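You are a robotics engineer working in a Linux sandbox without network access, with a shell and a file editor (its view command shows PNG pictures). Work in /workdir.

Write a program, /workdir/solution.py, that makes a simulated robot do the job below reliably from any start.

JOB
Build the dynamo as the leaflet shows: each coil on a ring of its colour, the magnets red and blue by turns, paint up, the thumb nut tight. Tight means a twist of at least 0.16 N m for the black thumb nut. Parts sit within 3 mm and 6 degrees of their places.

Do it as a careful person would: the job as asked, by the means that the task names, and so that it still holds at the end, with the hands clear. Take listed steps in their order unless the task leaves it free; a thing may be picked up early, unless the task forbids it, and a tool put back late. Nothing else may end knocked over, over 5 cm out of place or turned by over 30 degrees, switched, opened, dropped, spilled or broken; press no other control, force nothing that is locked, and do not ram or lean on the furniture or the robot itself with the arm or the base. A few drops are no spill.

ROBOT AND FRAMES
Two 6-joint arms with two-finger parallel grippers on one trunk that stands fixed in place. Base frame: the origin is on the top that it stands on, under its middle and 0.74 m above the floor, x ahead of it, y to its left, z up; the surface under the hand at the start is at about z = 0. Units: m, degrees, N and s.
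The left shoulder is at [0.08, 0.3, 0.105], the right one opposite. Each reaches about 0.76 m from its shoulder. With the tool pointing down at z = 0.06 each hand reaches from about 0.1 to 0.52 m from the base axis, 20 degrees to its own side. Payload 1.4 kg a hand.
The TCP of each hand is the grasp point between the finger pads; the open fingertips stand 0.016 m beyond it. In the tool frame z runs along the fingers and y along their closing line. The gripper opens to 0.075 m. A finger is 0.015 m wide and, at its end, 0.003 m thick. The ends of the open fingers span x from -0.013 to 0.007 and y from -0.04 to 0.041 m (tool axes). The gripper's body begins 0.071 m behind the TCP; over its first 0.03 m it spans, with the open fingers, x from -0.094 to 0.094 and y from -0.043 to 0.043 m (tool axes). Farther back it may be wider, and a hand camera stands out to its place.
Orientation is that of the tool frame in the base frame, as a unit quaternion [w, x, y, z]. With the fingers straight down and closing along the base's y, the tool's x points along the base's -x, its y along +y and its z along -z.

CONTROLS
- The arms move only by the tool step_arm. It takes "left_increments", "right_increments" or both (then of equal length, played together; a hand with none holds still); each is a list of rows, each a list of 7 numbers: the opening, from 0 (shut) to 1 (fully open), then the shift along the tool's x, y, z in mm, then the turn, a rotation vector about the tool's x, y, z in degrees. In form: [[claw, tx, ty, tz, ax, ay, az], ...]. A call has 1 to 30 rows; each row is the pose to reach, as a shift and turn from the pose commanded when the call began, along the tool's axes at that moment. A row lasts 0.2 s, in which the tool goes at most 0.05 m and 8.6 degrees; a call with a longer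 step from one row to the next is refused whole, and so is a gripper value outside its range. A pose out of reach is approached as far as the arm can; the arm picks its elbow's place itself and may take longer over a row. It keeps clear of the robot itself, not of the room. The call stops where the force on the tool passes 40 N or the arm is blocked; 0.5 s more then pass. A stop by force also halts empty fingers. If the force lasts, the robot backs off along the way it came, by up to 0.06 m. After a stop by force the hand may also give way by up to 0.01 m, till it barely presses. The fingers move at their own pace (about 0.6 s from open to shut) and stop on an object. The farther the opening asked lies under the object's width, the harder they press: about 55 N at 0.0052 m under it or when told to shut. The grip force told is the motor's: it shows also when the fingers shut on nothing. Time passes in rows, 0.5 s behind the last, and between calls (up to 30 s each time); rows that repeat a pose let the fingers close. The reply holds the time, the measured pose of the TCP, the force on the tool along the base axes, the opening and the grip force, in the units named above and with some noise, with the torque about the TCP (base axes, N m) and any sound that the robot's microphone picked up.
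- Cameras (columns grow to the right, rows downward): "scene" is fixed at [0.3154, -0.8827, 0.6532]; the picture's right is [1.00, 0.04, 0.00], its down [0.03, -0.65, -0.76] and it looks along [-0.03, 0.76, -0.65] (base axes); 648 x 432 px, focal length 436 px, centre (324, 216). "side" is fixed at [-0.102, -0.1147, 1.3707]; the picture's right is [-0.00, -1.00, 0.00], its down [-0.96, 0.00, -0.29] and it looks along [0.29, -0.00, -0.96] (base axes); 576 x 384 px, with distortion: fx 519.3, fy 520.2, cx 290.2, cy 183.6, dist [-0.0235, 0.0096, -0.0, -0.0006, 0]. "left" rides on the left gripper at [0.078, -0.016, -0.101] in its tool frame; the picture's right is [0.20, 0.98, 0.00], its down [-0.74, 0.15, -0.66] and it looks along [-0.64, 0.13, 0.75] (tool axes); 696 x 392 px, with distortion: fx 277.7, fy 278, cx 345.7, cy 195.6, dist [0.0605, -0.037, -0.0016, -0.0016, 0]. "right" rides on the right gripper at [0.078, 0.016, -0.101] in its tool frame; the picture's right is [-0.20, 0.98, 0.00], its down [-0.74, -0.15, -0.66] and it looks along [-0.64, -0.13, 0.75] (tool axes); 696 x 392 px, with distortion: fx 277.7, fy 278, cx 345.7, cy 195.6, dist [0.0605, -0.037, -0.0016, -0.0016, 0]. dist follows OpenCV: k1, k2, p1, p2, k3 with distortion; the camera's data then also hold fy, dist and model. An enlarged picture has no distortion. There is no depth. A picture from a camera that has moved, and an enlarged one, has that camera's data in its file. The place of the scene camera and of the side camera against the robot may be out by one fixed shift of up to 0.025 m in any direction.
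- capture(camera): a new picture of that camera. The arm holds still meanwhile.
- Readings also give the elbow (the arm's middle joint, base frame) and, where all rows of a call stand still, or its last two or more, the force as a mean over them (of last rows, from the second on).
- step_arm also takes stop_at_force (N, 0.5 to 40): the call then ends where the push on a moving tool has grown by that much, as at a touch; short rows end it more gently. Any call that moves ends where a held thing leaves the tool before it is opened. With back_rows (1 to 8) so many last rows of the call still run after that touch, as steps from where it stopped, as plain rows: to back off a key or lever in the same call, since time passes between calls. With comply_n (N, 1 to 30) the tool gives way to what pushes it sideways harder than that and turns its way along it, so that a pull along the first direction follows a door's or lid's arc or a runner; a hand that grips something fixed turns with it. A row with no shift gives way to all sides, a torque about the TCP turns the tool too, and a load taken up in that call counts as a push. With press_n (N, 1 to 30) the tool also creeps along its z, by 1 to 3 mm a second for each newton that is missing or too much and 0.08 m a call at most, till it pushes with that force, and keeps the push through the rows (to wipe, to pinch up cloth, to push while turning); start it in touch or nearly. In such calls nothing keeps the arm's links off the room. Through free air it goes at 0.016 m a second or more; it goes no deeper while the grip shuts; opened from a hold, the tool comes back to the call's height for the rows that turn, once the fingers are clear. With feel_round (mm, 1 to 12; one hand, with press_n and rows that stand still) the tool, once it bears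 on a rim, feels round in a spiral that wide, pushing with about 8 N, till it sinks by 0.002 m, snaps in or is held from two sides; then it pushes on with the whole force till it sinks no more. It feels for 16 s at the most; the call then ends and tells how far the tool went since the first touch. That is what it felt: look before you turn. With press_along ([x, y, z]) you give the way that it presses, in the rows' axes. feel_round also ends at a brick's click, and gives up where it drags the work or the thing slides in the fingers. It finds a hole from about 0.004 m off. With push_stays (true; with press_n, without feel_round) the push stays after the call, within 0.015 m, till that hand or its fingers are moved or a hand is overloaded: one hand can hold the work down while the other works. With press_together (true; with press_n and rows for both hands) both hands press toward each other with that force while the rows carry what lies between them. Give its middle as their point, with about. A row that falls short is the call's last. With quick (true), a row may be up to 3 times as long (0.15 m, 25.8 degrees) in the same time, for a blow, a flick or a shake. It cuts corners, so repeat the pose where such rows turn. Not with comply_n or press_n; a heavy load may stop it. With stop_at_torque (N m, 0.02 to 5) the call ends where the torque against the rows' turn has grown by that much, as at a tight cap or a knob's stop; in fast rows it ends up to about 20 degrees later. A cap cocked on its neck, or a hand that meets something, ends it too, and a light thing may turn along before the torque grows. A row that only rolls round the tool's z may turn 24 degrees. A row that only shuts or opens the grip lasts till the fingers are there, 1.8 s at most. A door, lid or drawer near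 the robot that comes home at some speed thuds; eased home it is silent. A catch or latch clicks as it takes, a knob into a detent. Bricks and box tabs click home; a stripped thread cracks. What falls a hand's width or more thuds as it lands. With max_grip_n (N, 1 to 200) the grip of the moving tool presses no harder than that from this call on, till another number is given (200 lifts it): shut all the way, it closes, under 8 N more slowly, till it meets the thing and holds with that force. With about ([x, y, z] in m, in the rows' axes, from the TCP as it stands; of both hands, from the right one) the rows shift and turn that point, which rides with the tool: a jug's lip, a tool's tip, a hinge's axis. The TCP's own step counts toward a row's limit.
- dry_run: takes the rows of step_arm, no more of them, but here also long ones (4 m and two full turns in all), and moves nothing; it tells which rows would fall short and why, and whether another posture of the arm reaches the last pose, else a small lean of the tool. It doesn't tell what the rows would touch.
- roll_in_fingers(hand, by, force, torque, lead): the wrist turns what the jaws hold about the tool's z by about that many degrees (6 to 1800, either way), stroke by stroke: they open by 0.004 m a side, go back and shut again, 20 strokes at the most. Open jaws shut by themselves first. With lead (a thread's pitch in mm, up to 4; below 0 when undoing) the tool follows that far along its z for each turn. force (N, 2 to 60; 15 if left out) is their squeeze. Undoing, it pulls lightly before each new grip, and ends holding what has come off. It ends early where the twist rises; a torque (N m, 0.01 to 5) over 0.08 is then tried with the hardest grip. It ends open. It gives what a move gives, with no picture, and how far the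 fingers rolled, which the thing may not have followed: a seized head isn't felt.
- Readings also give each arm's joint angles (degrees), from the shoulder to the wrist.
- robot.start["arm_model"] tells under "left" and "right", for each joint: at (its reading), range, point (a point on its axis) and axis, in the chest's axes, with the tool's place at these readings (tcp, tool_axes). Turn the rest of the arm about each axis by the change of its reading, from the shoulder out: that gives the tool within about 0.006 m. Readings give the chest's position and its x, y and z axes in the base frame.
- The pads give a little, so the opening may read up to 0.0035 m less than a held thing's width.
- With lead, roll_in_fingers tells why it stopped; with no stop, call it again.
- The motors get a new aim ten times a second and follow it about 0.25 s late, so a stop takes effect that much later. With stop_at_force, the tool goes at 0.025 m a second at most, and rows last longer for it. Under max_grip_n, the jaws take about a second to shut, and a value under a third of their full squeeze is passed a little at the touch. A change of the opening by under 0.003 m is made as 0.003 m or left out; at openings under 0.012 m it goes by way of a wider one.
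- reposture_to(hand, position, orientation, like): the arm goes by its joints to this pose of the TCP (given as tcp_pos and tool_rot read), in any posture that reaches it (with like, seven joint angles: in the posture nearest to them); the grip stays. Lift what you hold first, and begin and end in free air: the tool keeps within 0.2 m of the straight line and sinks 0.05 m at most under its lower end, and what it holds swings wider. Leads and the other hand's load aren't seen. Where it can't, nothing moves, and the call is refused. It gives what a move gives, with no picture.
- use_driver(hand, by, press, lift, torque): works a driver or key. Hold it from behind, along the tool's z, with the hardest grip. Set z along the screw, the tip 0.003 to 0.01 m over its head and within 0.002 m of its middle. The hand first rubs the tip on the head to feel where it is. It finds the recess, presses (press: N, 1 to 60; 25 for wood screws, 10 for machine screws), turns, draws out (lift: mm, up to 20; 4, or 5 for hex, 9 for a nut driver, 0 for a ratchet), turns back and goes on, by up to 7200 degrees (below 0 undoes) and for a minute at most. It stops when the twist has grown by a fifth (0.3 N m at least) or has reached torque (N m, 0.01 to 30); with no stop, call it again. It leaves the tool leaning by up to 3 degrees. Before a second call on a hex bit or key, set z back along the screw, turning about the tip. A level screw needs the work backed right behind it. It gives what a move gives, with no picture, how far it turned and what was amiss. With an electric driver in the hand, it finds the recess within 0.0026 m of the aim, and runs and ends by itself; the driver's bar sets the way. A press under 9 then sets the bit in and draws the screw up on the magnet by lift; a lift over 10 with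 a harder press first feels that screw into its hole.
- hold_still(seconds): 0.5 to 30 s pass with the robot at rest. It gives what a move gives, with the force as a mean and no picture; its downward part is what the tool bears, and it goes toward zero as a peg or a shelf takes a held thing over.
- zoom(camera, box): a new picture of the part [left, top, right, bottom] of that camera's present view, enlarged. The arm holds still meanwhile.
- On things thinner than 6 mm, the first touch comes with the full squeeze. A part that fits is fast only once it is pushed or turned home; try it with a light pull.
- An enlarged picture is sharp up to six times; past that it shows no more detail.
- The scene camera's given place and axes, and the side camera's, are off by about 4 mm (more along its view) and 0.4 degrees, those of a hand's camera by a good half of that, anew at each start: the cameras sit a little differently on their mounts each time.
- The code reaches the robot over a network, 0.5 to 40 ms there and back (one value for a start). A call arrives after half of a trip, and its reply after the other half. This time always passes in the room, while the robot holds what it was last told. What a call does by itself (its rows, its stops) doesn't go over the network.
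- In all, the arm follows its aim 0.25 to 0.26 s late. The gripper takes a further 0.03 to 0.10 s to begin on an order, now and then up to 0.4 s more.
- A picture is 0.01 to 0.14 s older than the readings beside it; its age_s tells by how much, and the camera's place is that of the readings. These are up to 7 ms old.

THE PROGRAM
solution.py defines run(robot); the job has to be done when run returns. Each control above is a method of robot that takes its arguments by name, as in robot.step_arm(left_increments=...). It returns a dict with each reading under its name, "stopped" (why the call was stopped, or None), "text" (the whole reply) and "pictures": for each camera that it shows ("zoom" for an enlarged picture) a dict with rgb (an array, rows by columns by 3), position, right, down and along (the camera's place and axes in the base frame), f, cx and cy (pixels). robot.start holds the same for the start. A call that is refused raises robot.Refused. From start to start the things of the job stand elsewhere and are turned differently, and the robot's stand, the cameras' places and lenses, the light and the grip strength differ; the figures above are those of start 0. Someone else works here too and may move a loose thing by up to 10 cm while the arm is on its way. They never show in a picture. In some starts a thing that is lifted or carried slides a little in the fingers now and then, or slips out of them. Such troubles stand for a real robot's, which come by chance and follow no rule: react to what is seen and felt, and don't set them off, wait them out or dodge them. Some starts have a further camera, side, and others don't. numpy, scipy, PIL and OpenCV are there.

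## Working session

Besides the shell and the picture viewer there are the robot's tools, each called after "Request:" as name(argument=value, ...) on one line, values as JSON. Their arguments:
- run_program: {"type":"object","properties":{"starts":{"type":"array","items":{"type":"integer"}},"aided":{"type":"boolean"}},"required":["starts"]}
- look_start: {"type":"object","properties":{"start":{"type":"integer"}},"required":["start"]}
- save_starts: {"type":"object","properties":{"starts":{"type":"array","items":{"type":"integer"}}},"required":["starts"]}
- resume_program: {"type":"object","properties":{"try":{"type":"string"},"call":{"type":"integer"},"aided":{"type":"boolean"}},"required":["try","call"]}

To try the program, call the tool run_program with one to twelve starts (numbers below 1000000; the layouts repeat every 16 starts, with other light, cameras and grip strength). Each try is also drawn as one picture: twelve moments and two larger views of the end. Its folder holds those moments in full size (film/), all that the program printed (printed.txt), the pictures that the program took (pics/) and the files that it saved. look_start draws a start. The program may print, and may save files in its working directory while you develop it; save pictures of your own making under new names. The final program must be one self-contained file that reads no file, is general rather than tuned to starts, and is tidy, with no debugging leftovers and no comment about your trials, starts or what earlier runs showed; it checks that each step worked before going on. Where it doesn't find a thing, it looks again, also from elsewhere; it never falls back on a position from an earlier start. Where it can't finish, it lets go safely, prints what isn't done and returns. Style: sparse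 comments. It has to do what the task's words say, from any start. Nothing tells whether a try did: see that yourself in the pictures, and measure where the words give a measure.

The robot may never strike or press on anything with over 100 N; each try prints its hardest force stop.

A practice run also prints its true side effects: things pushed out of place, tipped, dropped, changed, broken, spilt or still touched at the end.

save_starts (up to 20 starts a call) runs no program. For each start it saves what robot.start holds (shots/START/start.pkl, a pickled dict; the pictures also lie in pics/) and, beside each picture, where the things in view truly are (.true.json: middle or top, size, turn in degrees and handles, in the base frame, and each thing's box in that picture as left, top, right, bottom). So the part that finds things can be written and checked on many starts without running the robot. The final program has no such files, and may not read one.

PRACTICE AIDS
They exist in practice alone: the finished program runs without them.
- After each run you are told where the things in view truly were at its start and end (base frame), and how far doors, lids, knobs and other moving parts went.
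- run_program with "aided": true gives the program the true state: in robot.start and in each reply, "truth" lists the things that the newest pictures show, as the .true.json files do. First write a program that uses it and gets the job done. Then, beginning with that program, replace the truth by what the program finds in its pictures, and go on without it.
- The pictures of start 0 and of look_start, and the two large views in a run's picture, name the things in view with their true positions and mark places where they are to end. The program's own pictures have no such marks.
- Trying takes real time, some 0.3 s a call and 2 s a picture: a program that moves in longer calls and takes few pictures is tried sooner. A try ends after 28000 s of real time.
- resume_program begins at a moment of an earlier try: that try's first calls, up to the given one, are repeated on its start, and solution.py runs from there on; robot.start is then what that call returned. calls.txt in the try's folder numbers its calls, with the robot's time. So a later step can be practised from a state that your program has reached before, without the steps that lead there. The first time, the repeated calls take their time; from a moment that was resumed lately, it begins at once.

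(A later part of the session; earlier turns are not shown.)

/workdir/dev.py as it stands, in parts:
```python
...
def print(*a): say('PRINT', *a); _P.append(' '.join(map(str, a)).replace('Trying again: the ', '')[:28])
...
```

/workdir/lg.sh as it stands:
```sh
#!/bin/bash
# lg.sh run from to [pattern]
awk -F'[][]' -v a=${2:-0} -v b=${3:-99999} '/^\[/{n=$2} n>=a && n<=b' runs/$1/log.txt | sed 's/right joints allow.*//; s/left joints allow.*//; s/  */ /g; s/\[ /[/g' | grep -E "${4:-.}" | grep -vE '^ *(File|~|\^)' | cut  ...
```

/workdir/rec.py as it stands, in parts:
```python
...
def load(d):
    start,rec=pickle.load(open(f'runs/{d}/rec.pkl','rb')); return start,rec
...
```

```bash
cd /workdir && cat > dr.py <<'E'
import sys; from rec import *
st,rec=load(sys.argv[1]); lo,hi=map(int,sys.argv[2:4]); i=0
for n,k,r in rec:
    if not isinstance(r,str): i+=1
    if lo<=i<=hi and n=='dry_run': print(i,[x for x in k if 'incre' in x][0][0],r['text'][:330].replace('\n',' | '))
E
python3 dr.py 019_start92 153 200 | cut -c1-300 | head -50; W=330 ./lg.sh 019_start92 208 250 | grep -v "step . 1 " | head -30; W=200 ./lg.sh 019_start94 255 268 | head -20
```

```text
155 r right hand would fall short: row 3, 4, 5, 6, 7 (row 3: the arm would meet the other arm; short by 0.036 m and 8.0 degrees; no clear posture reaches the last pose from here)
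156 r right hand would fall short: row 3, 5, 6, 7 (row 3: joint 4 at its end (1 is at the shoulder); short by 0.008 m and 0.0 degrees; no clear posture reaches the last pose from here)
157 r right hand would fall short: row 3, 4, 5, 6, 7 (row 3: the arm would meet the other arm; short by 0.021 m and 5.0 degrees; no clear posture reaches the last pose from here)
158 r right hand would fall short: row 5, 6, 7 (row 5: the arm would meet the robot's body; short by 0.036 m and 4.0 degrees; no clear posture reaches the last pose from here)
159 r right hand would fall short: row 4, 5, 6, 7 (row 4: the arm would meet the other arm; short by 0.076 m and 351.0 degrees; no clear posture reaches the last pose from here; it does with the tool turned by [30.0, -1.0, -1.0] degrees about the base axes)
160 r right hand would fall short: row 5, 6, 7 (row 5: the arm would meet the robot's body; short by 0.031 m and 4.0 degrees; no clear posture reaches the last pose from here)
161 r right hand would fall short: row 3, 4, 5, 6, 7 (row 3: joint 6 at its end (1 is at the shoulder); short by 0.148 m and 122.0 degrees; no clear posture reaches the last pose from here; it does with the tool turned by [30.0, 5.0, -1.0] degrees about the base axes)
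162 r right hand would fall short: row 5, 6, 7 (row 5: the arm would meet the robot's body; short by 0.025 m and 3.0 degrees; no clear posture reaches the last pose from here)
163 r right hand would fall short: row 3, 4, 5, 6, 7 (row 3: the arm would meet the other arm; short by 0.041 m and 9.0 degrees; no clear posture reaches the last pose from here)
164 r right hand would fall short: row 3, 4, 5, 6, 7 (row 3: joint 6 at its end (1 is at the shoulder); short by 0.14 m and 113.0 degrees; no clear posture reaches the last pose from here; it does with the tool turned by [14.0, 5.0, 0.0] degrees about the base axes)
165 r right hand would fall short: row 3, 4, 5, 6, 7 (row 3: joint 4 at its end (1 is at the shoulder); short by 0.022 m and 1.0 degrees; no clear posture reaches the last pose from here)
166 r right hand would fall short: row 3, 4, 5, 6, 7 (row 3: joint 4 at its end (1 is at the shoulder); short by 0.045 m and 2.0 degrees; no clear posture reaches the last pose from here)
167 r right hand would fall short: row 3, 4, 5, 6, 7 (row 3: the arm would meet the other arm; short by 0.016 m and 4.0 degrees; no clear posture reaches the last pose from here)
168 r right hand would fall short: row 5, 6, 7 (row 5: the arm would meet the robot's body; short by 0.038 m and 4.0 degrees; no clear posture reaches the last pose from here)
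169 r right hand would fall short: row 3, 5, 6, 7 (row 3: the arm would meet the other arm; short by 0.007 m and 2.0 degrees; no clear posture reaches the last pose from here; it does with the tool turned by [29.0, -6.0, -5.0] degrees about the base axes)
170 r right hand would fall short: row 5, 6, 7 (row 5: the arm would meet the robot's body; short by 0.035 m and 4.0 degrees; no clear posture reaches the last pose from here)
171 r right hand would fall short: row 4, 5, 6, 7 (row 4: the arm would meet the other arm; short by 0.073 m and 350.0 degrees; no clear posture reaches the last pose from here; it does with the tool turned by [30.0, 0.0, -5.0] degrees about the base axes)
172 r right hand would fall short: row 5, 6, 7 (row 5: the arm would meet the robot's body; short by 0.03 m and 4.0 degrees; no clear posture reaches the last pose from here)
173 r right hand would fall short: row 3, 4, 5, 6, 7 (row 3: joint 6 at its end (1 is at the shoulder); short by 0.148 m and 122.0 degrees; no clear posture reaches the last pose from here)
174 r right hand would fall short: row 5, 6, 7 (row 5: the arm would meet the robot's body; short by 0.024 m and 3.0 degrees; no clear posture reaches the last pose from here)
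175 r right hand would fall short: row 3, 4, 5, 6, 7 (row 3: the arm would meet the other arm; short by 0.02 m and 4.0 degrees; no clear posture reaches the last pose from here)
176 r right hand would fall short: row 4, 5, 6, 7 (row 4: the arm would meet the other arm; short by 0.052 m and 6.0 degrees; no clear posture reaches the last pose from here)
177 r right hand would fall short: row 3, 4, 5, 6, 7 (row 3: joint 6 at its end (1 is at the shoulder); short by 0.14 m and 113.0 degrees; no clear posture reaches the last pose from here; it does with the tool turned by [27.0, -13.0, -4.0] degrees about the base axes)
178 r right hand would fall short: row 4, 5, 6, 7 (row 4: the arm would meet the other arm; short by 0.068 m and 8.0 degrees; no clear posture reaches the last pose from here)
179 r right hand would fall short: row 4, 5, 6, 7 (row 4: the arm would meet the other arm; short by 0.064 m and 7.0 degrees; no clear posture reaches the last pose from here)
180 r right hand would fall short: row 3, 4, 5, 6, 7 (row 3: the arm would meet the other arm; short by 0.013 m and 2.0 degrees; no clear posture reaches the last pose from here)
181 r right hand would fall short: row 7 (row 7: the arm would meet the robot's body; short by 0.004 m and 0.0 degrees; no clear posture reaches the last pose from here; it does with the tool turned by [-1.0, -29.0, -9.0] degrees about the base axes)
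182 r right hand would fall short: row 5, 6, 7 (row 5: the arm would meet the robot's body; short by 0.038 m and 4.0 degrees; no clear posture reaches the last pose from here; it does with the tool turned by [28.0, -9.0, 5.0] degrees about the base axes)
183 r right hand would fall short: row 5, 6, 7 (row 5: the arm would meet the robot's body; short by 0.038 m and 4.0 degrees; no clear posture reaches the last pose from here)
184 r right hand would fall short: row 5, 6, 7 (row 5: the arm would meet the robot's body; short by 0.018 m and 2.0 degrees; no clear posture reaches the last pose from here)
185 r right hand would fall short: row 5, 6, 7 (row 5: the arm would meet the robot's body; short by 0.038 m and 4.0 degrees; no clear posture reaches the last pose from here)
186 r right hand would fall short: row 5, 6, 7 (row 5: joint 6 at its end (1 is at the shoulder); short by 0.032 m and 155.0 degrees; no clear posture reaches the last pose from here)
187 r right hand would fall short: row 5, 6, 7 (row 5: the arm would meet the robot's body; short by 0.035 m and 4.0 degrees; no clear posture reaches the last pose from here)
188 r right hand would fall short: row 4, 5, 6, 7 (row 4: the arm would meet the other arm; short by 0.07 m and 335.0 degrees; no clear posture reaches the last pose from here)
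189 r right hand would fall short: row 3, 4, 5, 6, 7 (row 3: joint 4 at its end (1 is at the shoulder); short by 0.021 m and 1.0 degrees; no clear posture reaches the last pose from here)
190 r every row is in reach
191 r right hand would fall short: row 7 (row 7: the arm would meet the robot's body; short by 0.004 m and 0.0 degrees; no clear posture reaches the last pose from here; it does with the tool turned by [-1.0, -29.0, -9.0] degrees about the base axes)
192 r right hand would fall short: row 5, 6, 7 (row 5: the arm would meet the robot's body; short by 0.038 m and 4.0 degrees; no clear posture reaches the last pose from here; it does with the tool turned by [28.0, -9.0, 5.0] degrees about the base axes)
193 r right hand would fall short: row 5, 6, 7 (row 5: the arm would meet the robot's body; short by 0.038 m and 4.0 degrees; no clear posture reaches the last pose from here)
194 r right hand would fall short: row 5, 6, 7 (row 5: the arm would meet the robot's body; short by 0.018 m and 2.0 degrees; no clear posture reaches the last pose from here)
195 r right hand would fall short: row 5, 6, 7 (row 5: the arm would meet the robot's body; short by 0.038 m and 4.0 degrees; no clear posture reaches the last pose from here)
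196 r right hand would fall short: row 5, 6, 7 (row 5: joint 6 at its end (1 is at the shoulder); short by 0.032 m and 155.0 degrees; no clear posture reaches the last pose from here)
197 r right hand would fall short: row 5, 6, 7 (row 5: the arm would meet the robot's body; short by 0.035 m and 4.0 degrees; no clear posture reaches the last pose from here)
198 r right hand would fall short: row 4, 5, 6, 7 (row 4: the arm would meet the other arm; short by 0.07 m and 335.0 degrees; no clear posture reaches the last pose from here)
199 r right hand would fall short: row 3, 4, 5, 6, 7 (row 3: joint 4 at its end (1 is at the shoulder); short by 0.021 m and 1.0 degrees; no clear posture reaches the last pose from here)
200 r every row is in reach
[208] step r 2 [0.81 -6.47 0.88 -13.61 -0.36 -1.97 0.05] -> [142.7 164.7 207.2] F [-0.3 -6. -3.1] w 60.6 t 221.7 
[235] << plan yellow@[63.6 158.9 0. ] seat(stator,[27. -47. 12.]) = (right, 16, [326.39 -160.09 33.31] tilt [-76.34 145.15] yaw -152.3)
[235] >> pick right yellow@[63.6 158.9 0. ] 16 0.00
[237] step r 13 [0.65 107.53 67.15 127.38 -5.53 11.55 -19.11] -> [139.3 164.1 190.4] F [1. 5.5 2.6] w 48.6 t 225.0 right hand out of reach, approached as far as the arm can: row 7 (row 7: the arm would meet the other arm; short by 0.026 m and 4.0 degrees)
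[238] step r 11 [0.65 -82.54 -75.83 -118.64 0.13 -0.2 -0.06] -> [139.3 164. 190.3] F [0.7 5.4 2.6] w 48.6 t 225.7 right hand out of reach, approached as far as the arm can: row 1 (row 1: the arm would meet the other arm; short by 0.006 m and 0.0 degrees)
[238] !! pick Trouble the right arm did not get through
[238] PRINT Trying again: the right arm did not get through.
[238] >> free_hand
[241] step r 2 [0.81 -6.66 0.35 -13.54 -0.05 -2. -0.03] -> [139.5 163.5 206.2] F [-1.1 -3.1 -2.4] w 60.6 t 228.3 
[255] step l 7 [0. 0.54 0.89 2.19 -0. 0. 0. ] -> [302.6 -6.9 99.3] F [-0.2 -1.9 0.7] w 28.9 t 358.4 
[256] << sight rotor [301.15 -10.2 36.16] tilt [-0.11 0.06] yaw -14.6 q 0.97 n 616 moved 0.47 held [0.18 -0.34 42.8 ] tilt [0.34 0.43]
[256] >> push_in left seat(rotor,[0. 0. 19.]) [301.17 -10.16 55.16] tilt [-0.11 0.06] yaw -14.6 False
[257] step l 7 [0. 0.72 -0.04 21.79 -0. 0. 0. ] {'stop_at_force': 14.0} -> [302.1 -7.7 80.6] F [0.7 -3.9 9.5] w 28.9 t 360.7 
[257] << push_in = True
[258] step l 1 [0.53 0. 0. 0. 0. 0. 0. ] -> [301.5 -8.3 81.3] F [-0.3 0.3 -0.4] w 39.9 t 362.4 
[259] step l 4 [0.53 -0.85 -0.09 -31.99 -0. -0. 0. ] -> [303.1 -7. 108.5] F [-2.9 4.3 -2.3] w 39.9 t 363.8 
[260] << sight rotor [300.98 -10.34 36.17] tilt [-0.06 0.07] yaw -14.7 q 0.97 n 707 moved 0.36
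[261] << see_in_seat left bearing seat(rotor,[0. 0. 19.]) = [-0.34 -1.76 3.12] tilt [-5.7 2.49] yaw -0.1 fit([300.24 -11.93 58.3 ] tilt [-4.94 3.92] yaw -14.8 q 1.00/0.91 n 167)
[261] >> tamp left bearing seat(rotor,[0. 0. 19.])
[262] step l 1 [0.25 -1.43 -1.11 10.36 -0.13 1.44 0. ] -> [302.3 -8. 99.3] F [-2.5 3.3 -0.9] w 18.6 t 365.1 
[263] << sight rotor [299.71 -11.26 36.06] tilt [-0.01 -0.02] yaw -14.9 q 0.96 n 659 moved 0.59
[264] step l 7 [0.25 -1.48 -1.65 1.04 -0.17 -0.28 -0.19] -> [299.8 -9.9 97.4] F [0.3 -1.4 1.1] w 18.6 t 367.4 
[265] << sight rotor [301.11 -10.48 36.24] tilt [-0.2 0.04] yaw -14.7 q 0.96 n 650 moved 0.4
[266] step l 7 [0.25 1.35 2.58 -1.26 -0.13 -0.22 0.19] -> [302.5 -8.3 99.1] F [0.7 -1.2 1. ] w 18.6 t 369.6 
[267] step l 6 [0.25 -0.28 -0.17 18.73 -0.13 -0.22 0.19] {'stop_at_force': 14.0} -> [301.7 -8.3 82.8] F [2. -3.6 7.4] w 18.6 t 371.4 
[268] step l 3 [0.25 -0.3 0.86 -19.86 0.19 -0.06 -0.14] -> [299.1 -8.1 84.4] F [-0.2 0.3 1.7] w 18.6 t 372.2 stopped in row 2 (left hand): the force on the tool passed its limit at 42 N (the readings 
```

View /workdir/runs/019_start92/film.png

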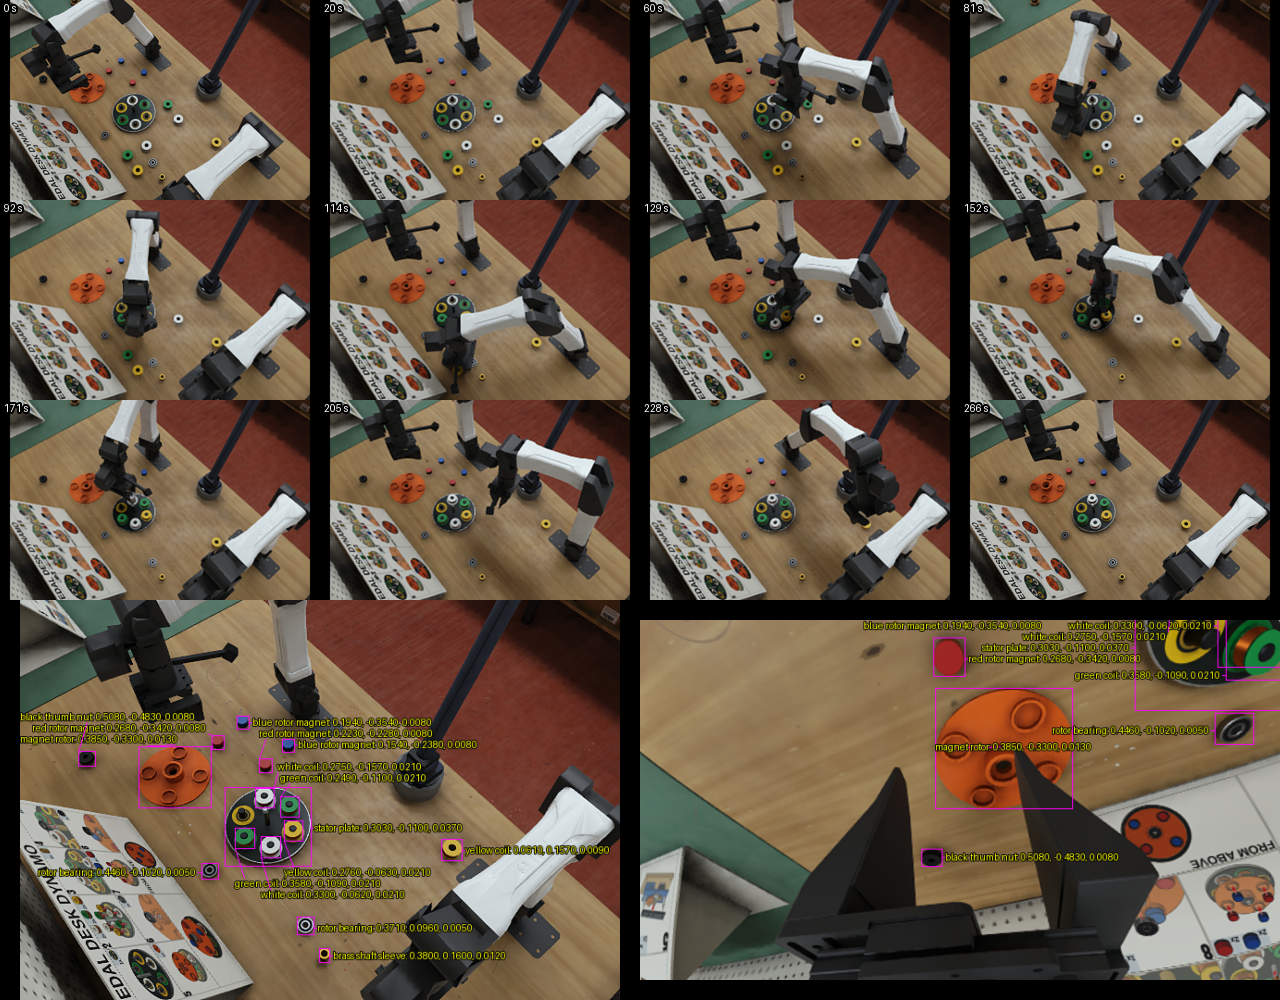

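```bash
cd /workdir && ls && wc -l p*.py
```

```text
V.py
V0.py
bak
build.py
cal1.py
cal10.pkl
cal14.pkl
cal2.py
cal3.py
cal4.py
cal5.py
cal6.pkl
caps.py
col.py
col2.py
dbg.py
dev.py
dr.py
events.py
ex
exp_head.py
fake.py
fing.py
fits.py
ins.py
lay.py
lg.sh
lm.py
m1.pkl
m1.py
m2.py
m3.py
m4.py
m5.py
m6.py
meas0.py
mkex.py
mkset.py
mont.py
p1_geo.py
p2_vis.py
p3_arm.py
p4_bench.py
p5_move.py
p6_look.py
p7_job.py
pics
rec.py
replay.py
runs
sets
sets.py
shots
solution.py
start0
t1.py
t10.py
t11.py
t12.py
t13.py
t14.py
t15.py
t16.py
t17.py
t17.sh
t18.py
t19.py
t2.py
t3.py
t4.py
t5.py
t6.py
t7.py
t8.py
t9.py
t_survey.py
t_tip.py
tr.py
truth.py
v
vz.py
x_drop.py
x_dry.py
x_fine.py
x_late.py
x_nut.py
x_short.py
x_slip.py
x_survey.py
x_torque.py
   82 p1_geo.py
  483 p2_vis.py
  284 p3_arm.py
  317 p4_bench.py
  157 p5_move.py
  222 p6_look.py
  391 p7_job.py
 1936 total
```

```bash
cd /workdir && cat p1_geo.py p3_arm.py
```

```text
"""Builds the pedal desk dynamo. Lengths are in mm; a pose is a 4 x 4 matrix."""
from collections import namedtuple
from functools import lru_cache
from itertools import combinations

import cv2
import numpy as np
from scipy.ndimage import gaussian_filter1d, minimum_filter1d
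from scipy.optimize import linear_sum_assignment
from scipy.spatial.transform import Rotation

UP = np.array([0.0, 0.0, 1.0])


class Trouble(Exception):
    """A step did not work and may be tried again."""


class GiveUp(Exception):
    """The job cannot be finished."""


def frame(place=(0, 0, 0), axes=None):
    pose = np.eye(4)
    pose[:3, 3] = place
    if axes is not None:
        pose[:3, :3] = axes
    return pose


def raised(pose, mm):
    return frame(UP * mm) @ pose


def turn(vector):
    return cv2.Rodrigues(np.asarray(vector, float))[0]


def turn_of(axes):
    return Rotation.from_matrix(axes[:3, :3]).as_rotvec()


def about_z(degrees):
    return turn([0, 0, np.radians(degrees)])


def between(a, b):
    """The shortest turn that takes the direction a to b."""
    axis = np.cross(a, b)
    size = np.linalg.norm(axis)
    return turn((axis / size if size > 1e-9 else np.array([1.0, 0, 0])) * np.arctan2(size, a @ b))


def angle(a, b):
    return np.degrees(np.arctan2(np.linalg.norm(np.cross(a, b)), a @ b))


def inverse(pose):
    return frame(-pose[:3, :3].T @ pose[:3, 3], pose[:3, :3].T)


def apply(pose, points):
    return np.asarray(points, float) @ pose[:3, :3].T + pose[:3, 3]


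def wrap(degrees, period=360):
    return (degrees + period / 2) % period - period / 2


def bearing_of(vector):
    return np.degrees(np.arctan2(vector[1], vector[0]))


def polar(radius, degrees, z=0.0):
    a = np.radians(degrees)
    return np.stack(np.broadcast_arrays(radius * np.cos(a), radius * np.sin(a), z), -1)


def apart(a, b):
    return float(np.hypot(a[0] - b[0], a[1] - b[1]))


FLIP = np.diag([-1.0, 1.0, -1.0])
TIP, FULL_WIDTH = 16.0, 75.0
UPPER_ARM, FOREARM = 264.0, 252.2
Posture = namedtuple('Posture', 'points axes spare')


def pointing_down(yaw, lean=0.0):
    """Tool axes with the fingers down. The camera looks toward `yaw`; `lean` tips the fingers that way."""
    return about_z(yaw) @ turn([0, -np.radians(lean), 0]) @ FLIP


def finger_section(z):
    """The back edge and the thickness of a finger at this place along the tool."""
    return np.interp(z, (-56, 10, TIP), (-94, -10, -6)), np.interp(z, (-56, -8, TIP), (27, 7.2, 3))


def hand_hulls(width, behind=-94.0):
    """Convex pieces of the hand as its camera sees it, in the tool frame, cut off at x = `behind`."""
    hulls = []
    for side in (-1, 1):
        for levels in ((TIP, 10, -8), (-8, -62)):
            hulls.append([(x, side * (width / 2 + y), z) for z in levels
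                          for x in (7, max(finger_section(z)[0], behind)) for y in (0, finger_section(z)[1])])
    half = max(width / 2 + 30, 50)
    hulls.append([(x, y, z) for x in (12, -94) for y in (-half, half) for z in (-60, -100)])
    return [np.array(hull, float) for hull in hulls]


@lru_cache(None)
def hand_points(width):
    """Points all over the fingers, the gripper's body, its camera and the wrist, in the tool frame."""
    points = []
    for z in np.linspace(TIP, -56, 13):
        back, thick = finger_section(z)
        for x in np.linspace(7, back, 2 + int((7 - back) / 12)):
            points += [(x, side * (width / 2 + thick), z) for side in (-1, 1)]
        points += [(x, side * width / 2, z) for x in (7, back) for side in (-1, 1)]
    half = max(width / 2 + 27, 45)
    points += [(x, y, -62) for x in np.linspace(-94, 12, 8) for y in np.linspace(-half, half, 9)]
    points += [(x, y, -75) for x in np.linspace(25, 100, 6) for y in np.linspace(-42, 42, 6)]
    rings = [polar(45, np.arange(0, 360, 30), z) - (43, 0, 0) for z in (-130, -200, -270)]
    return np.vstack([points] + rings)


class Arm:
    """One arm. `tool` is where the hand truly is: the reading, corrected by the joints' offsets."""

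    def __init__(self, robot, name):
        self.robot, self.name = robot, name
        start = robot.start
        self.base = (np.array(start['chest position']) + start['arm_model'][name]['point'][0] * np.array([1, 1, 0]))
        self.base *= 1000
        self.offsets = np.zeros(6)
        self.note(start)
        self.opening = FULL_WIDTH
        self.wide = View(start['pictures'][name])
        self.mount = inverse(self.reading) @ self.wide.pose
        self.wood = None
        self.tips_found = False
        self.load, self.load_width = None, 0.0
        self.home = self.pose_at((-12 if name == 'right' else 0, 235, 150, 0, 0, 0))
        self.parked = False

    def note(self, reply):
        w, x, y, z = reply[self.name + '_tool_rot']
        self.reading = frame(np.array(reply[self.name + '_tcp_pos']) * 1000,
                             Rotation.from_quat([x, y, z, w]).as_matrix())
        self.width = reply[self.name + '_grip_width'] * 1000
        self.force = np.array(reply[self.name + '_ft_force'])
        self.torque = np.array(reply[self.name + '_wrist_torque'])
        self.stopped = reply['stopped']

    def posture(self, pose):
        """The joints' axes at a pose of the tool, and the degrees left to the nearest joint limit."""
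        cross = apply(pose, (-43.5, 0, -166.6))
        heading = bearing_of(cross - self.base)
        out, side, along = polar(1, heading), polar(1, heading + 90), pose[:3, 2]
        link = along - (along @ side) * side
        link /= np.linalg.norm(link)
        shoulder, wrist = self.base + 20 * out, cross - 74 * link
        span = np.linalg.norm(wrist - shoulder)

        def pitch(vector):
            return np.degrees(np.arctan2(vector @ out, vector[2]))

        spread = (UPPER_ARM ** 2 + span ** 2 - FOREARM ** 2) / (2 * UPPER_ARM * span)
        upper = pitch(wrist - shoulder) - np.degrees(np.arccos(np.clip(spread, -1, 1)))
        elbow = shoulder + turn(side * np.radians(upper)) @ UP * UPPER_ARM
        fore = pitch(wrist - elbow) + 13.8
        rock = np.cross(side, link)
        spare = min(88 - abs(wrap(pitch(link) - fore)), 175 - fore + upper, fore - upper - 35,
                    118 - angle(rock, pose[:3, 0]))
        return Posture(np.array([self.base, shoulder, elbow, wrist, cross, cross]),
                       np.array([UP, side, side, side, rock, along]), spare)

    def bent(self, pose, offsets):
        points, axes, _ = self.posture(pose)
        for point, axis, offset in zip(points[::-1], axes[::-1], offsets[::-1]):
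            twist = turn(axis * offset)
            pose = frame(point - twist @ point, twist) @ pose
        return pose

    @property
    def tool(self):
        return self.bent(self.reading, self.offsets)

    pose = tool

    def spare(self, pose):
        return self.posture(self.bent(pose, -self.offsets)).spare

    def within_reach(self, pose):
        """The pose, leaned outward as far as the wrist needs."""
        side = polar(1, bearing_of(pose[:3, 3] - self.base) + 90)
        for lean in range(0, 40, 2):
            leaned = frame(pose[:3, 3], turn(-side * np.radians(lean)) @ pose[:3, :3])
            if self.spare(leaned) > 2:
                return leaned
        return pose

    def stance(self, pose):
        """A pose as bearing, radius and height about the base, then roll and tilt."""
        axes = pose[:3, :3] @ FLIP
        tilt = between(UP, axes[:, 2])
        yaw = bearing_of((tilt.T @ axes)[:, 0])
        heading = bearing_of(pose[:3, 3] - self.base)
        return np.array([heading, apart(pose[:3, 3], self.base), pose[2, 3], wrap(yaw - heading),
                         *(about_z(-heading) @ turn_of(tilt))[:2]])

    def pose_at(self, stance):
        heading, radius, z, roll, *tilt = stance
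        place = polar(radius, heading, z) + self.base * (1, 1, 0)
        return frame(place, about_z(heading) @ turn([*tilt, 0]) @ pointing_down(roll))

    def rows(self, poses):
        back = inverse(self.reading)
        steps = [back @ self.bent(pose, -self.offsets) for pose in poses]
        return [[self.opening / FULL_WIDTH, *step[:3, 3].tolist(), *np.degrees(turn_of(step)).tolist()]
                for step in steps]

    def send(self, rows, **options):
        try:
            self.note(self.robot.step_arm(**{self.name + '_increments': rows}, **options))
        except self.robot.Refused as reason:
            raise Trouble(f'a move of the {self.name} arm was refused ({reason})') from None

    def stay(self, count=1, **options):
        self.send([[self.opening / FULL_WIDTH, 0, 0, 0, 0, 0, 0]] * count, **options)

    def follow(self, corners, pace=40.0, **options):
        """Goes smoothly along a chain of poses, at most `pace` mm a row."""
        corners = [self.tool] + list(corners)
        steps = [inverse(a) @ b for a, b in zip(corners, corners[1:])]
        lengths = [max(np.linalg.norm(step[:3, 3]) / pace, np.degrees(np.linalg.norm(turn_of(step))) / 7.5, 1e-6)
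                   for step in steps]
        marks = np.append(0, np.cumsum(lengths))
        count = int(np.ceil(marks[-1] + min(marks[-1], 2)))
        speeds = np.minimum(np.minimum(np.arange(count) + 1, count - np.arange(count)), 3.0)
        while marks[-1] * speeds.max() / speeds.sum() > 1:
            speeds = np.insert(speeds, len(speeds) // 2, speeds.max())
        poses = []
        for mark in np.cumsum(speeds) / speeds.sum() * marks[-1]:
            k = min(np.searchsorted(marks, mark) - 1, len(steps) - 1)
            share = (mark - marks[k]) / lengths[k]
            poses.append(corners[k] @ frame(steps[k][:3, 3] * share, turn(turn_of(steps[k]) * share)))
        for chunk in np.array_split(poses, 1 + (len(poses) - 1) // 23):
            self.send(self.rows(chunk), **options)
            if self.stopped:
                break

    def settle(self, goal):
        for _ in range(2):
            miss = goal[:3, 3] - self.tool[:3, 3]
            if np.linalg.norm(miss) < 1.2:
                break
            self.follow([frame(0.75 * miss) @ self.tool], 15.0)

    def creep(self, goal):
        """A fine move that always ends from above and from one side, to take up the joints' play and friction."""
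        back = polar(4, bearing_of(goal[:3, 3] - self.base) - 90, 6)
        step = inverse(self.tool) @ goal
        if np.linalg.norm(step[:3, 3]) > 15 or np.linalg.norm(turn_of(step)) > np.radians(5):
            self.follow([raised(self.tool, 4), frame(back) @ goal], 10.0)
        self.send(self.rows([frame(back * share) @ goal for share in (0.6, 1, 0.8, 0.55, 0.3, 0.13, 0)]))
        self.check_hold()
        if self.stopped or self.force[2] > 14:
            raise Trouble(f'something is in the way of the {self.name} hand')

    def twist(self, centre, roll, **options):
        """Rolls the upright hand about a point."""
        start = self.stance(self.tool)[3]
        rolls = np.linspace(start, roll, int(abs(roll - start) / 7.2) + 2)[1:]
        self.send(self.rows([self.upright(centre, each) for each in rolls]), **options)

    def upright(self, place, roll):
        return frame(place, pointing_down(bearing_of(place - self.base) + roll))

    def roll_range(self, place):
        rolls = [roll for roll in range(-80, 81, 5) if self.spare(self.upright(place, roll)) > 2.5]
        if len(rolls) < 5:
            raise Trouble(f'the {self.name} wrist has no room to turn')
        return rolls[0], rolls[-1]

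    def grip(self, opening, force=None):
        self.opening = min(opening, FULL_WIDTH)
        self.stay(**({} if force is None else {'max_grip_n': force}))

    def take(self, part):
        part.put(part.pose, self)
        part.local[1, 3] = 0
        self.load, self.load_width = part, self.width

    def holds(self):
        return self.width > self.load_width - 4

    def check_hold(self):
        if self.load is not None and (not self.holds() or 'left the tool' in (self.stopped or '')):
            raise Trouble(f'the {self.load.kind} slipped out of the fingers')

    def aim(self, view):
        """Sets the view's camera from the present calibration; gives the change."""
        before, tool = view.pose, self.bent(view.reading, self.offsets)
        view.pose = tool @ self.mount
        return view.pose @ inverse(before)

    def look(self, points=None):
        """A picture of the hand camera: all of it, or enlarged round the points."""
        if points is None:
            view = View(self.robot.capture(camera=self.name)['pictures'][self.name], self.wood)
        else:
            self.wide.pose = self.tool @ self.mount
            size = self.wide.size
            pixels = np.clip(self.wide.project(np.asarray(points, float)), 0, size)
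            low, high = pixels.min(0), pixels.max(0)
            half = size * np.clip(((high - low) / size).max(), 0.19, 1.0) / 2
            middle = np.clip((low + high) / 2, half, size - half)
            box = np.rint([*(middle - half), *(middle + half)]).astype(int).tolist()
            view = View(self.robot.zoom(camera=self.name, box=box)['pictures']['zoom'], self.wood)
        view.reading, view.width = self.reading, self.width
        self.aim(view)
        self.mask_hand(view)
        return view

    def mask_hand(self, view, behind=-94.0):
        tool = view.pose @ inverse(self.mount)
        view.blind[:] = 0
        for hull in hand_hulls(view.width, behind):
            view.cover(apply(tool, hull))
        grow = 1 + 2 * int(np.ceil(0.6 * view.scale_at(tool[:3, 3])))
        view.blind = cv2.dilate(view.blind, np.ones((grow, grow), np.uint8))

    def find_fingertips(self):
        """Corrects the camera's place on the hand by the outline of the open fingers."""
        if self.tips_found:
            return
        points, ways = [], []
        for side in (-1, 1):
            for z in np.linspace(13, -5, 10):
                points.append((7, side * (self.width / 2 + finger_section(z)[1]), z))
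                ways.append((0, side, 0))
            points += [(7, side * (self.width / 2 + y), TIP) for y in (1.5, 2.0)] * 2
            ways += [(0, 0, 1)] * 4
        points, ways = np.array(points), np.array(ways)
        view = self.look(apply(self.tool, [(7, y, z) for y in (-52, 52) for z in (-12, 30)]))
        view.pose = self.mount.copy()
        line = np.arange(-8.0, 8.1)
        shifts = np.stack(np.meshgrid(line, line, line[::2]), -1).reshape(-1, 3) @ view.pose[:3, :3].T
        inner, outer = (np.log(view.colours(view.project(points + side * ways - shifts[:, None])).sum(-1) + 20)
                        for side in (-1, 1))
        view.pose[:3, 3] += shifts[np.clip(outer - inner, -0.3, 0.3).sum(1).argmax()]
        steps = np.arange(-1.5, 1.5, 0.05)
        normals = np.cross(points - view.eye, np.where(ways[:, 2:] > 0, (0, 1, 0), ways * 0.175 - (0, 0, 1)))
        normals /= np.linalg.norm(normals, axis=1, keepdims=True)
        for _ in range(3):
            light = view.colours(view.project(points[:, None] + steps[None, :, None] * ways[:, None])).sum(-1)
            rise = np.gradient(gaussian_filter1d(light, 3), axis=1)
            misses, shift = -steps[rise.argmax(1)] * (ways * normals).sum(1), np.zeros(3)
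            for _ in range(6):
                weight = (rise.max(1) > 2.5) / (1 + ((misses - normals @ shift) / 0.3) ** 2)
                shift = np.linalg.solve(normals.T @ (normals * weight[:, None]) + 0.002 * np.eye(3),
                                        normals.T @ (misses * weight))
            view.pose[:3, 3] += shift
        if min(weight[:14].mean(), weight[14:].mean()) > 0.7 and weight[ways[:, 2] > 0].mean() > 0.3:
            self.mount, self.tips_found = view.pose, True
```

```bash
cd /workdir && cat p5_move.py
```

```text
# How high above a part's foot the fingertips take it, how wide it is there, how the hand may lean
# when it mounts the part, and the opening with which the fingertips can press on the part's top.
Hold = namedtuple('Hold', 'bite width leans straddle')
HOLDS = {'sleeve': Hold(9, 18, (0, 8, 16), 13), 'bearing': Hold(2.8, 30, (0, 8), 19),
         'rotor': Hold(11, 42, (0, 8, 16), 33), 'nut': Hold(4.5, 32, (0,), 19),
         **dict.fromkeys(COILS, Hold(4, 36, (0, 8, 16), 24)), **dict.fromkeys(MAGNETS, Hold(8.5, 25, (0, 8), 13))}
LEANS, ROLLS, SIDEWAYS = range(-32, 39, 7), range(-110, 111, 10), (-90, -80, 80, 90)


def pinching(arm, point, roll, lean):
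    axes = pointing_down(bearing_of(point - arm.base) + roll, lean)
    return frame(point - 11 * axes[:, 2], axes)


def tip_depth(lean):
    return 5 * np.cos(np.radians(lean)) + 7 * abs(np.sin(np.radians(lean)))


def landing_cost(part, tilt):
    """Let go at this tilt, a part falls upright, on its side or upside down: ever more work is left."""
    tilt = abs(wrap(tilt, 180 if part.kind in REVERSIBLE else 360))
    beyond = min(tilt, 180 - tilt) - np.degrees(np.arctan2(part.shape.radius, part.shape.height / 2))
    rest = 90 if beyond > 0 else 180 * round(tilt / 180)
    return rest / 6 + abs(tilt - rest) / 6 + max(18 - abs(beyond), 0) / 2


def carrying(part, tool, goal):
    """The pose of the tool, turned as little as can be from `tool`, that brings the held part to the goal."""
    axes = between(tool[:3, :3] @ part.local[:3, 2], goal[:3, 2]) @ tool[:3, :3]
    return frame(goal[:3, 3] - axes @ part.local[:3, 3], axes)


class Mover:
    """Plans grasps and takes the hands about, one at a time, while the other arm is parked."""

    def __init__(self, robot, bench):
        self.robot, self.bench, self.arms = robot, bench, bench.arms
        self.caution = 0.0

    def travel(self, arm, goal):
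        for other in self.arms:
            if other is not arm:
                self.park(other)
        arm.parked = False
        self.move(arm, goal)

    def park(self, arm):
        if not arm.parked:
            self.move(arm, arm.home)
            arm.parked = True

    def way_out(self, arm, stance):
        place = self.bench.beyond_robot(arm.pose_at(stance)[:3, 3])
        return np.array([bearing_of(place - arm.base), apart(place, arm.base), *stance[2:]])

    def routes(self, arm, first, last):
        """Chains of stances from the first to the last: the straight one, then detours."""
        def leg(a, b, timing=1.0, bulge=0.0):
            span = abs(b - a)
            shares = np.linspace(0, 1, int(max(span[0] / 2, span[1] / 14, span[3] / 5)) + 2)
            stances = a + (b - a) * shares[:, None]
            stances[:, 3] = a[3] + (b - a)[3] * (shares ** timing if timing > 0 else 1 - (1 - shares) ** -timing)
            stances[:, 1] += bulge * np.sin(np.pi * shares)
            return stances

        if (abs(last - first)[[0, 1, 3]] < (6, 35, 25)).all():
            yield leg(first, last)
            return
        out, back = self.way_out(arm, first), self.way_out(arm, last)
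        for timing, bulge in ((1, 0), (3, 0), (-3, 0), (1, -70), (1, 70)):
            middle = [self.way_out(arm, stance) for stance in leg(out, back, timing, bulge)]
            yield np.vstack([leg(first, out), middle, leg(back, last)])

    def move(self, arm, goal):
        """Goes to a pose, no higher than the things on the way need."""
        goal = arm.within_reach(goal)
        first, last = arm.stance(arm.tool), arm.stance(goal)
        points = np.vstack([hand_points(round(width)) for width in (arm.width, max(arm.opening, arm.width))])
        if arm.load is not None:
            rings = [arm.load.outline(-inset) for inset in range(0, int(arm.load.shape.radius), 14)]
            points = np.vstack([points, apply(inverse(arm.tool), np.vstack(rings))])
        posts = self.bench.posts(arm)
        floor = 19.0 if apart(goal[:3, 3], arm.tool[:3, 3]) > 40 else 0.0
        options = []
        for stances in self.routes(arm, first, last):
            rooms = np.array([self.bench.headroom(apply(arm.pose_at(stance), points), 10, posts, floor)
                              for stance in stances])
            heights = stances[:, 2] + np.maximum(11 + min(self.caution, 24) - rooms, 0)
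            options.append((heights.max() + 15 * len(options), stances, heights))
            if heights.max() < max(first[2], last[2], 125) + 1:
                break
        _, stances, heights = min(options, key=lambda option: option[0])
        way = np.append(0, np.cumsum(np.linalg.norm(np.diff(stances[:, [0, 1, 3]] * (6, 1, 1), axis=0), axis=1)))
        stances[:, 2] = (np.minimum(heights, 190) - 0.7 * abs(way[:, None] - way)).max(1)
        arm.follow([arm.within_reach(arm.pose_at(stance)) for stance in stances] + [goal])
        arm.check_hold()
        miss = arm.tool[:3, 3] - goal[:3, 3]
        if arm.stopped or np.linalg.norm(miss) > 20:
            if not arm.stopped:
                arm.follow([frame(miss) @ arm.tool], 20.0)
            self.caution += 8
            raise Trouble(f'the {arm.name} arm did not get through')

    def grasp_cost(self, arm, pose, part, rise, posts):
        """How tight it is for the joints and among the other things; infinite if it cannot be done."""
        spare = min(arm.spare(pose), arm.spare(raised(pose, rise)))
        if spare > 2.5:
            points = apply(raised(pose, 5), hand_points(HOLDS[part.kind].width + 12))
            for margin, cost in ((14, 0), (9, 1.5), (5, 4), (2, 10)):
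                if self.bench.headroom(points, margin, posts) > 0:
                    return cost + max(7 - spare, 0) / 2
        return np.inf

    def best_grasp(self, arm, foot, part, lean, rise=20.0, near_roll=0.0, rolls=ROLLS):
        """The best way round for the hand to hold the part upright at `foot`, as cost and pose."""
        posts = self.bench.posts(arm, [part])
        options = []
        for roll in rolls:
            pose = pinching(arm, foot + UP * (HOLDS[part.kind].bite + tip_depth(lean)), roll, lean)
            options.append((self.grasp_cost(arm, pose, part, rise, posts) + (abs(roll) + abs(roll - near_roll)) / 120, pose))
        for cost, pose in sorted(options, key=lambda option: option[0]):
            if cost < np.inf and self.clear_of_robot(arm, pose):
                return cost, pose
        return np.inf, None

    def turnovers(self, part):
        """Ways to take a fallen part and tip it by leaning the hand: cost, arm, grasp and last lean."""
        axis, middle = part.pose[:3, 2], part.middle
        options = []
        for arm in self.arms:
            posts = self.bench.posts(arm, [part])
            heading = bearing_of(middle - arm.base)
            rolls = [wrap(bearing_of(axis) + side - heading) for side in (0, 180, -12, 168, 12, 192)]
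            for roll in ROLLS if abs(axis[2]) > 0.95 else rolls:
                pitch = np.degrees(np.arctan2(axis @ polar(1, heading + roll), axis[2]))
                skew = abs(axis @ polar(1, heading + roll + 90))
                for lean in LEANS:
                    grasp = pinching(arm, np.append(middle[:2], max(middle[2], tip_depth(lean) + 1.5)), roll, lean)
                    cost = self.grasp_cost(arm, grasp, part, 30, posts) + 15 * skew
                    options += [(cost + landing_cost(part, pitch + lean - last) + (abs(lean) + abs(last)) / 15,
                                 arm, grasp, last) for last in LEANS if cost < np.inf]
        return sorted(options, key=lambda option: option[0])

    def clear_of_robot(self, arm, pose):
        """Asks the robot whether its own body is in the way of a pose near it, with some play."""
        over = arm.stance(raised(pose, 45))
        out = self.way_out(arm, over)
        if abs(out - over).max() < 1e-6:
            return True
        other = next(other for other in self.arms if other is not arm)
        back = frame(pose[:3, 3] - self.bench.beyond_robot(pose[:3, 3]))
        back[:3, 3] *= 4 / np.linalg.norm(back[:3, 3])
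        poses = [arm.tool, arm.pose_at((arm.stance(arm.tool) + out) / 2)]
        poses += [arm.pose_at(stance) for stance in np.linspace(out, over, 3)] + [pose, back @ pose]
        reply = self.robot.dry_run(**{arm.name + '_increments': arm.rows(poses),
                                      other.name + '_increments': other.rows([other.home] * len(poses))})
        return 'fall short' not in reply['text']
```

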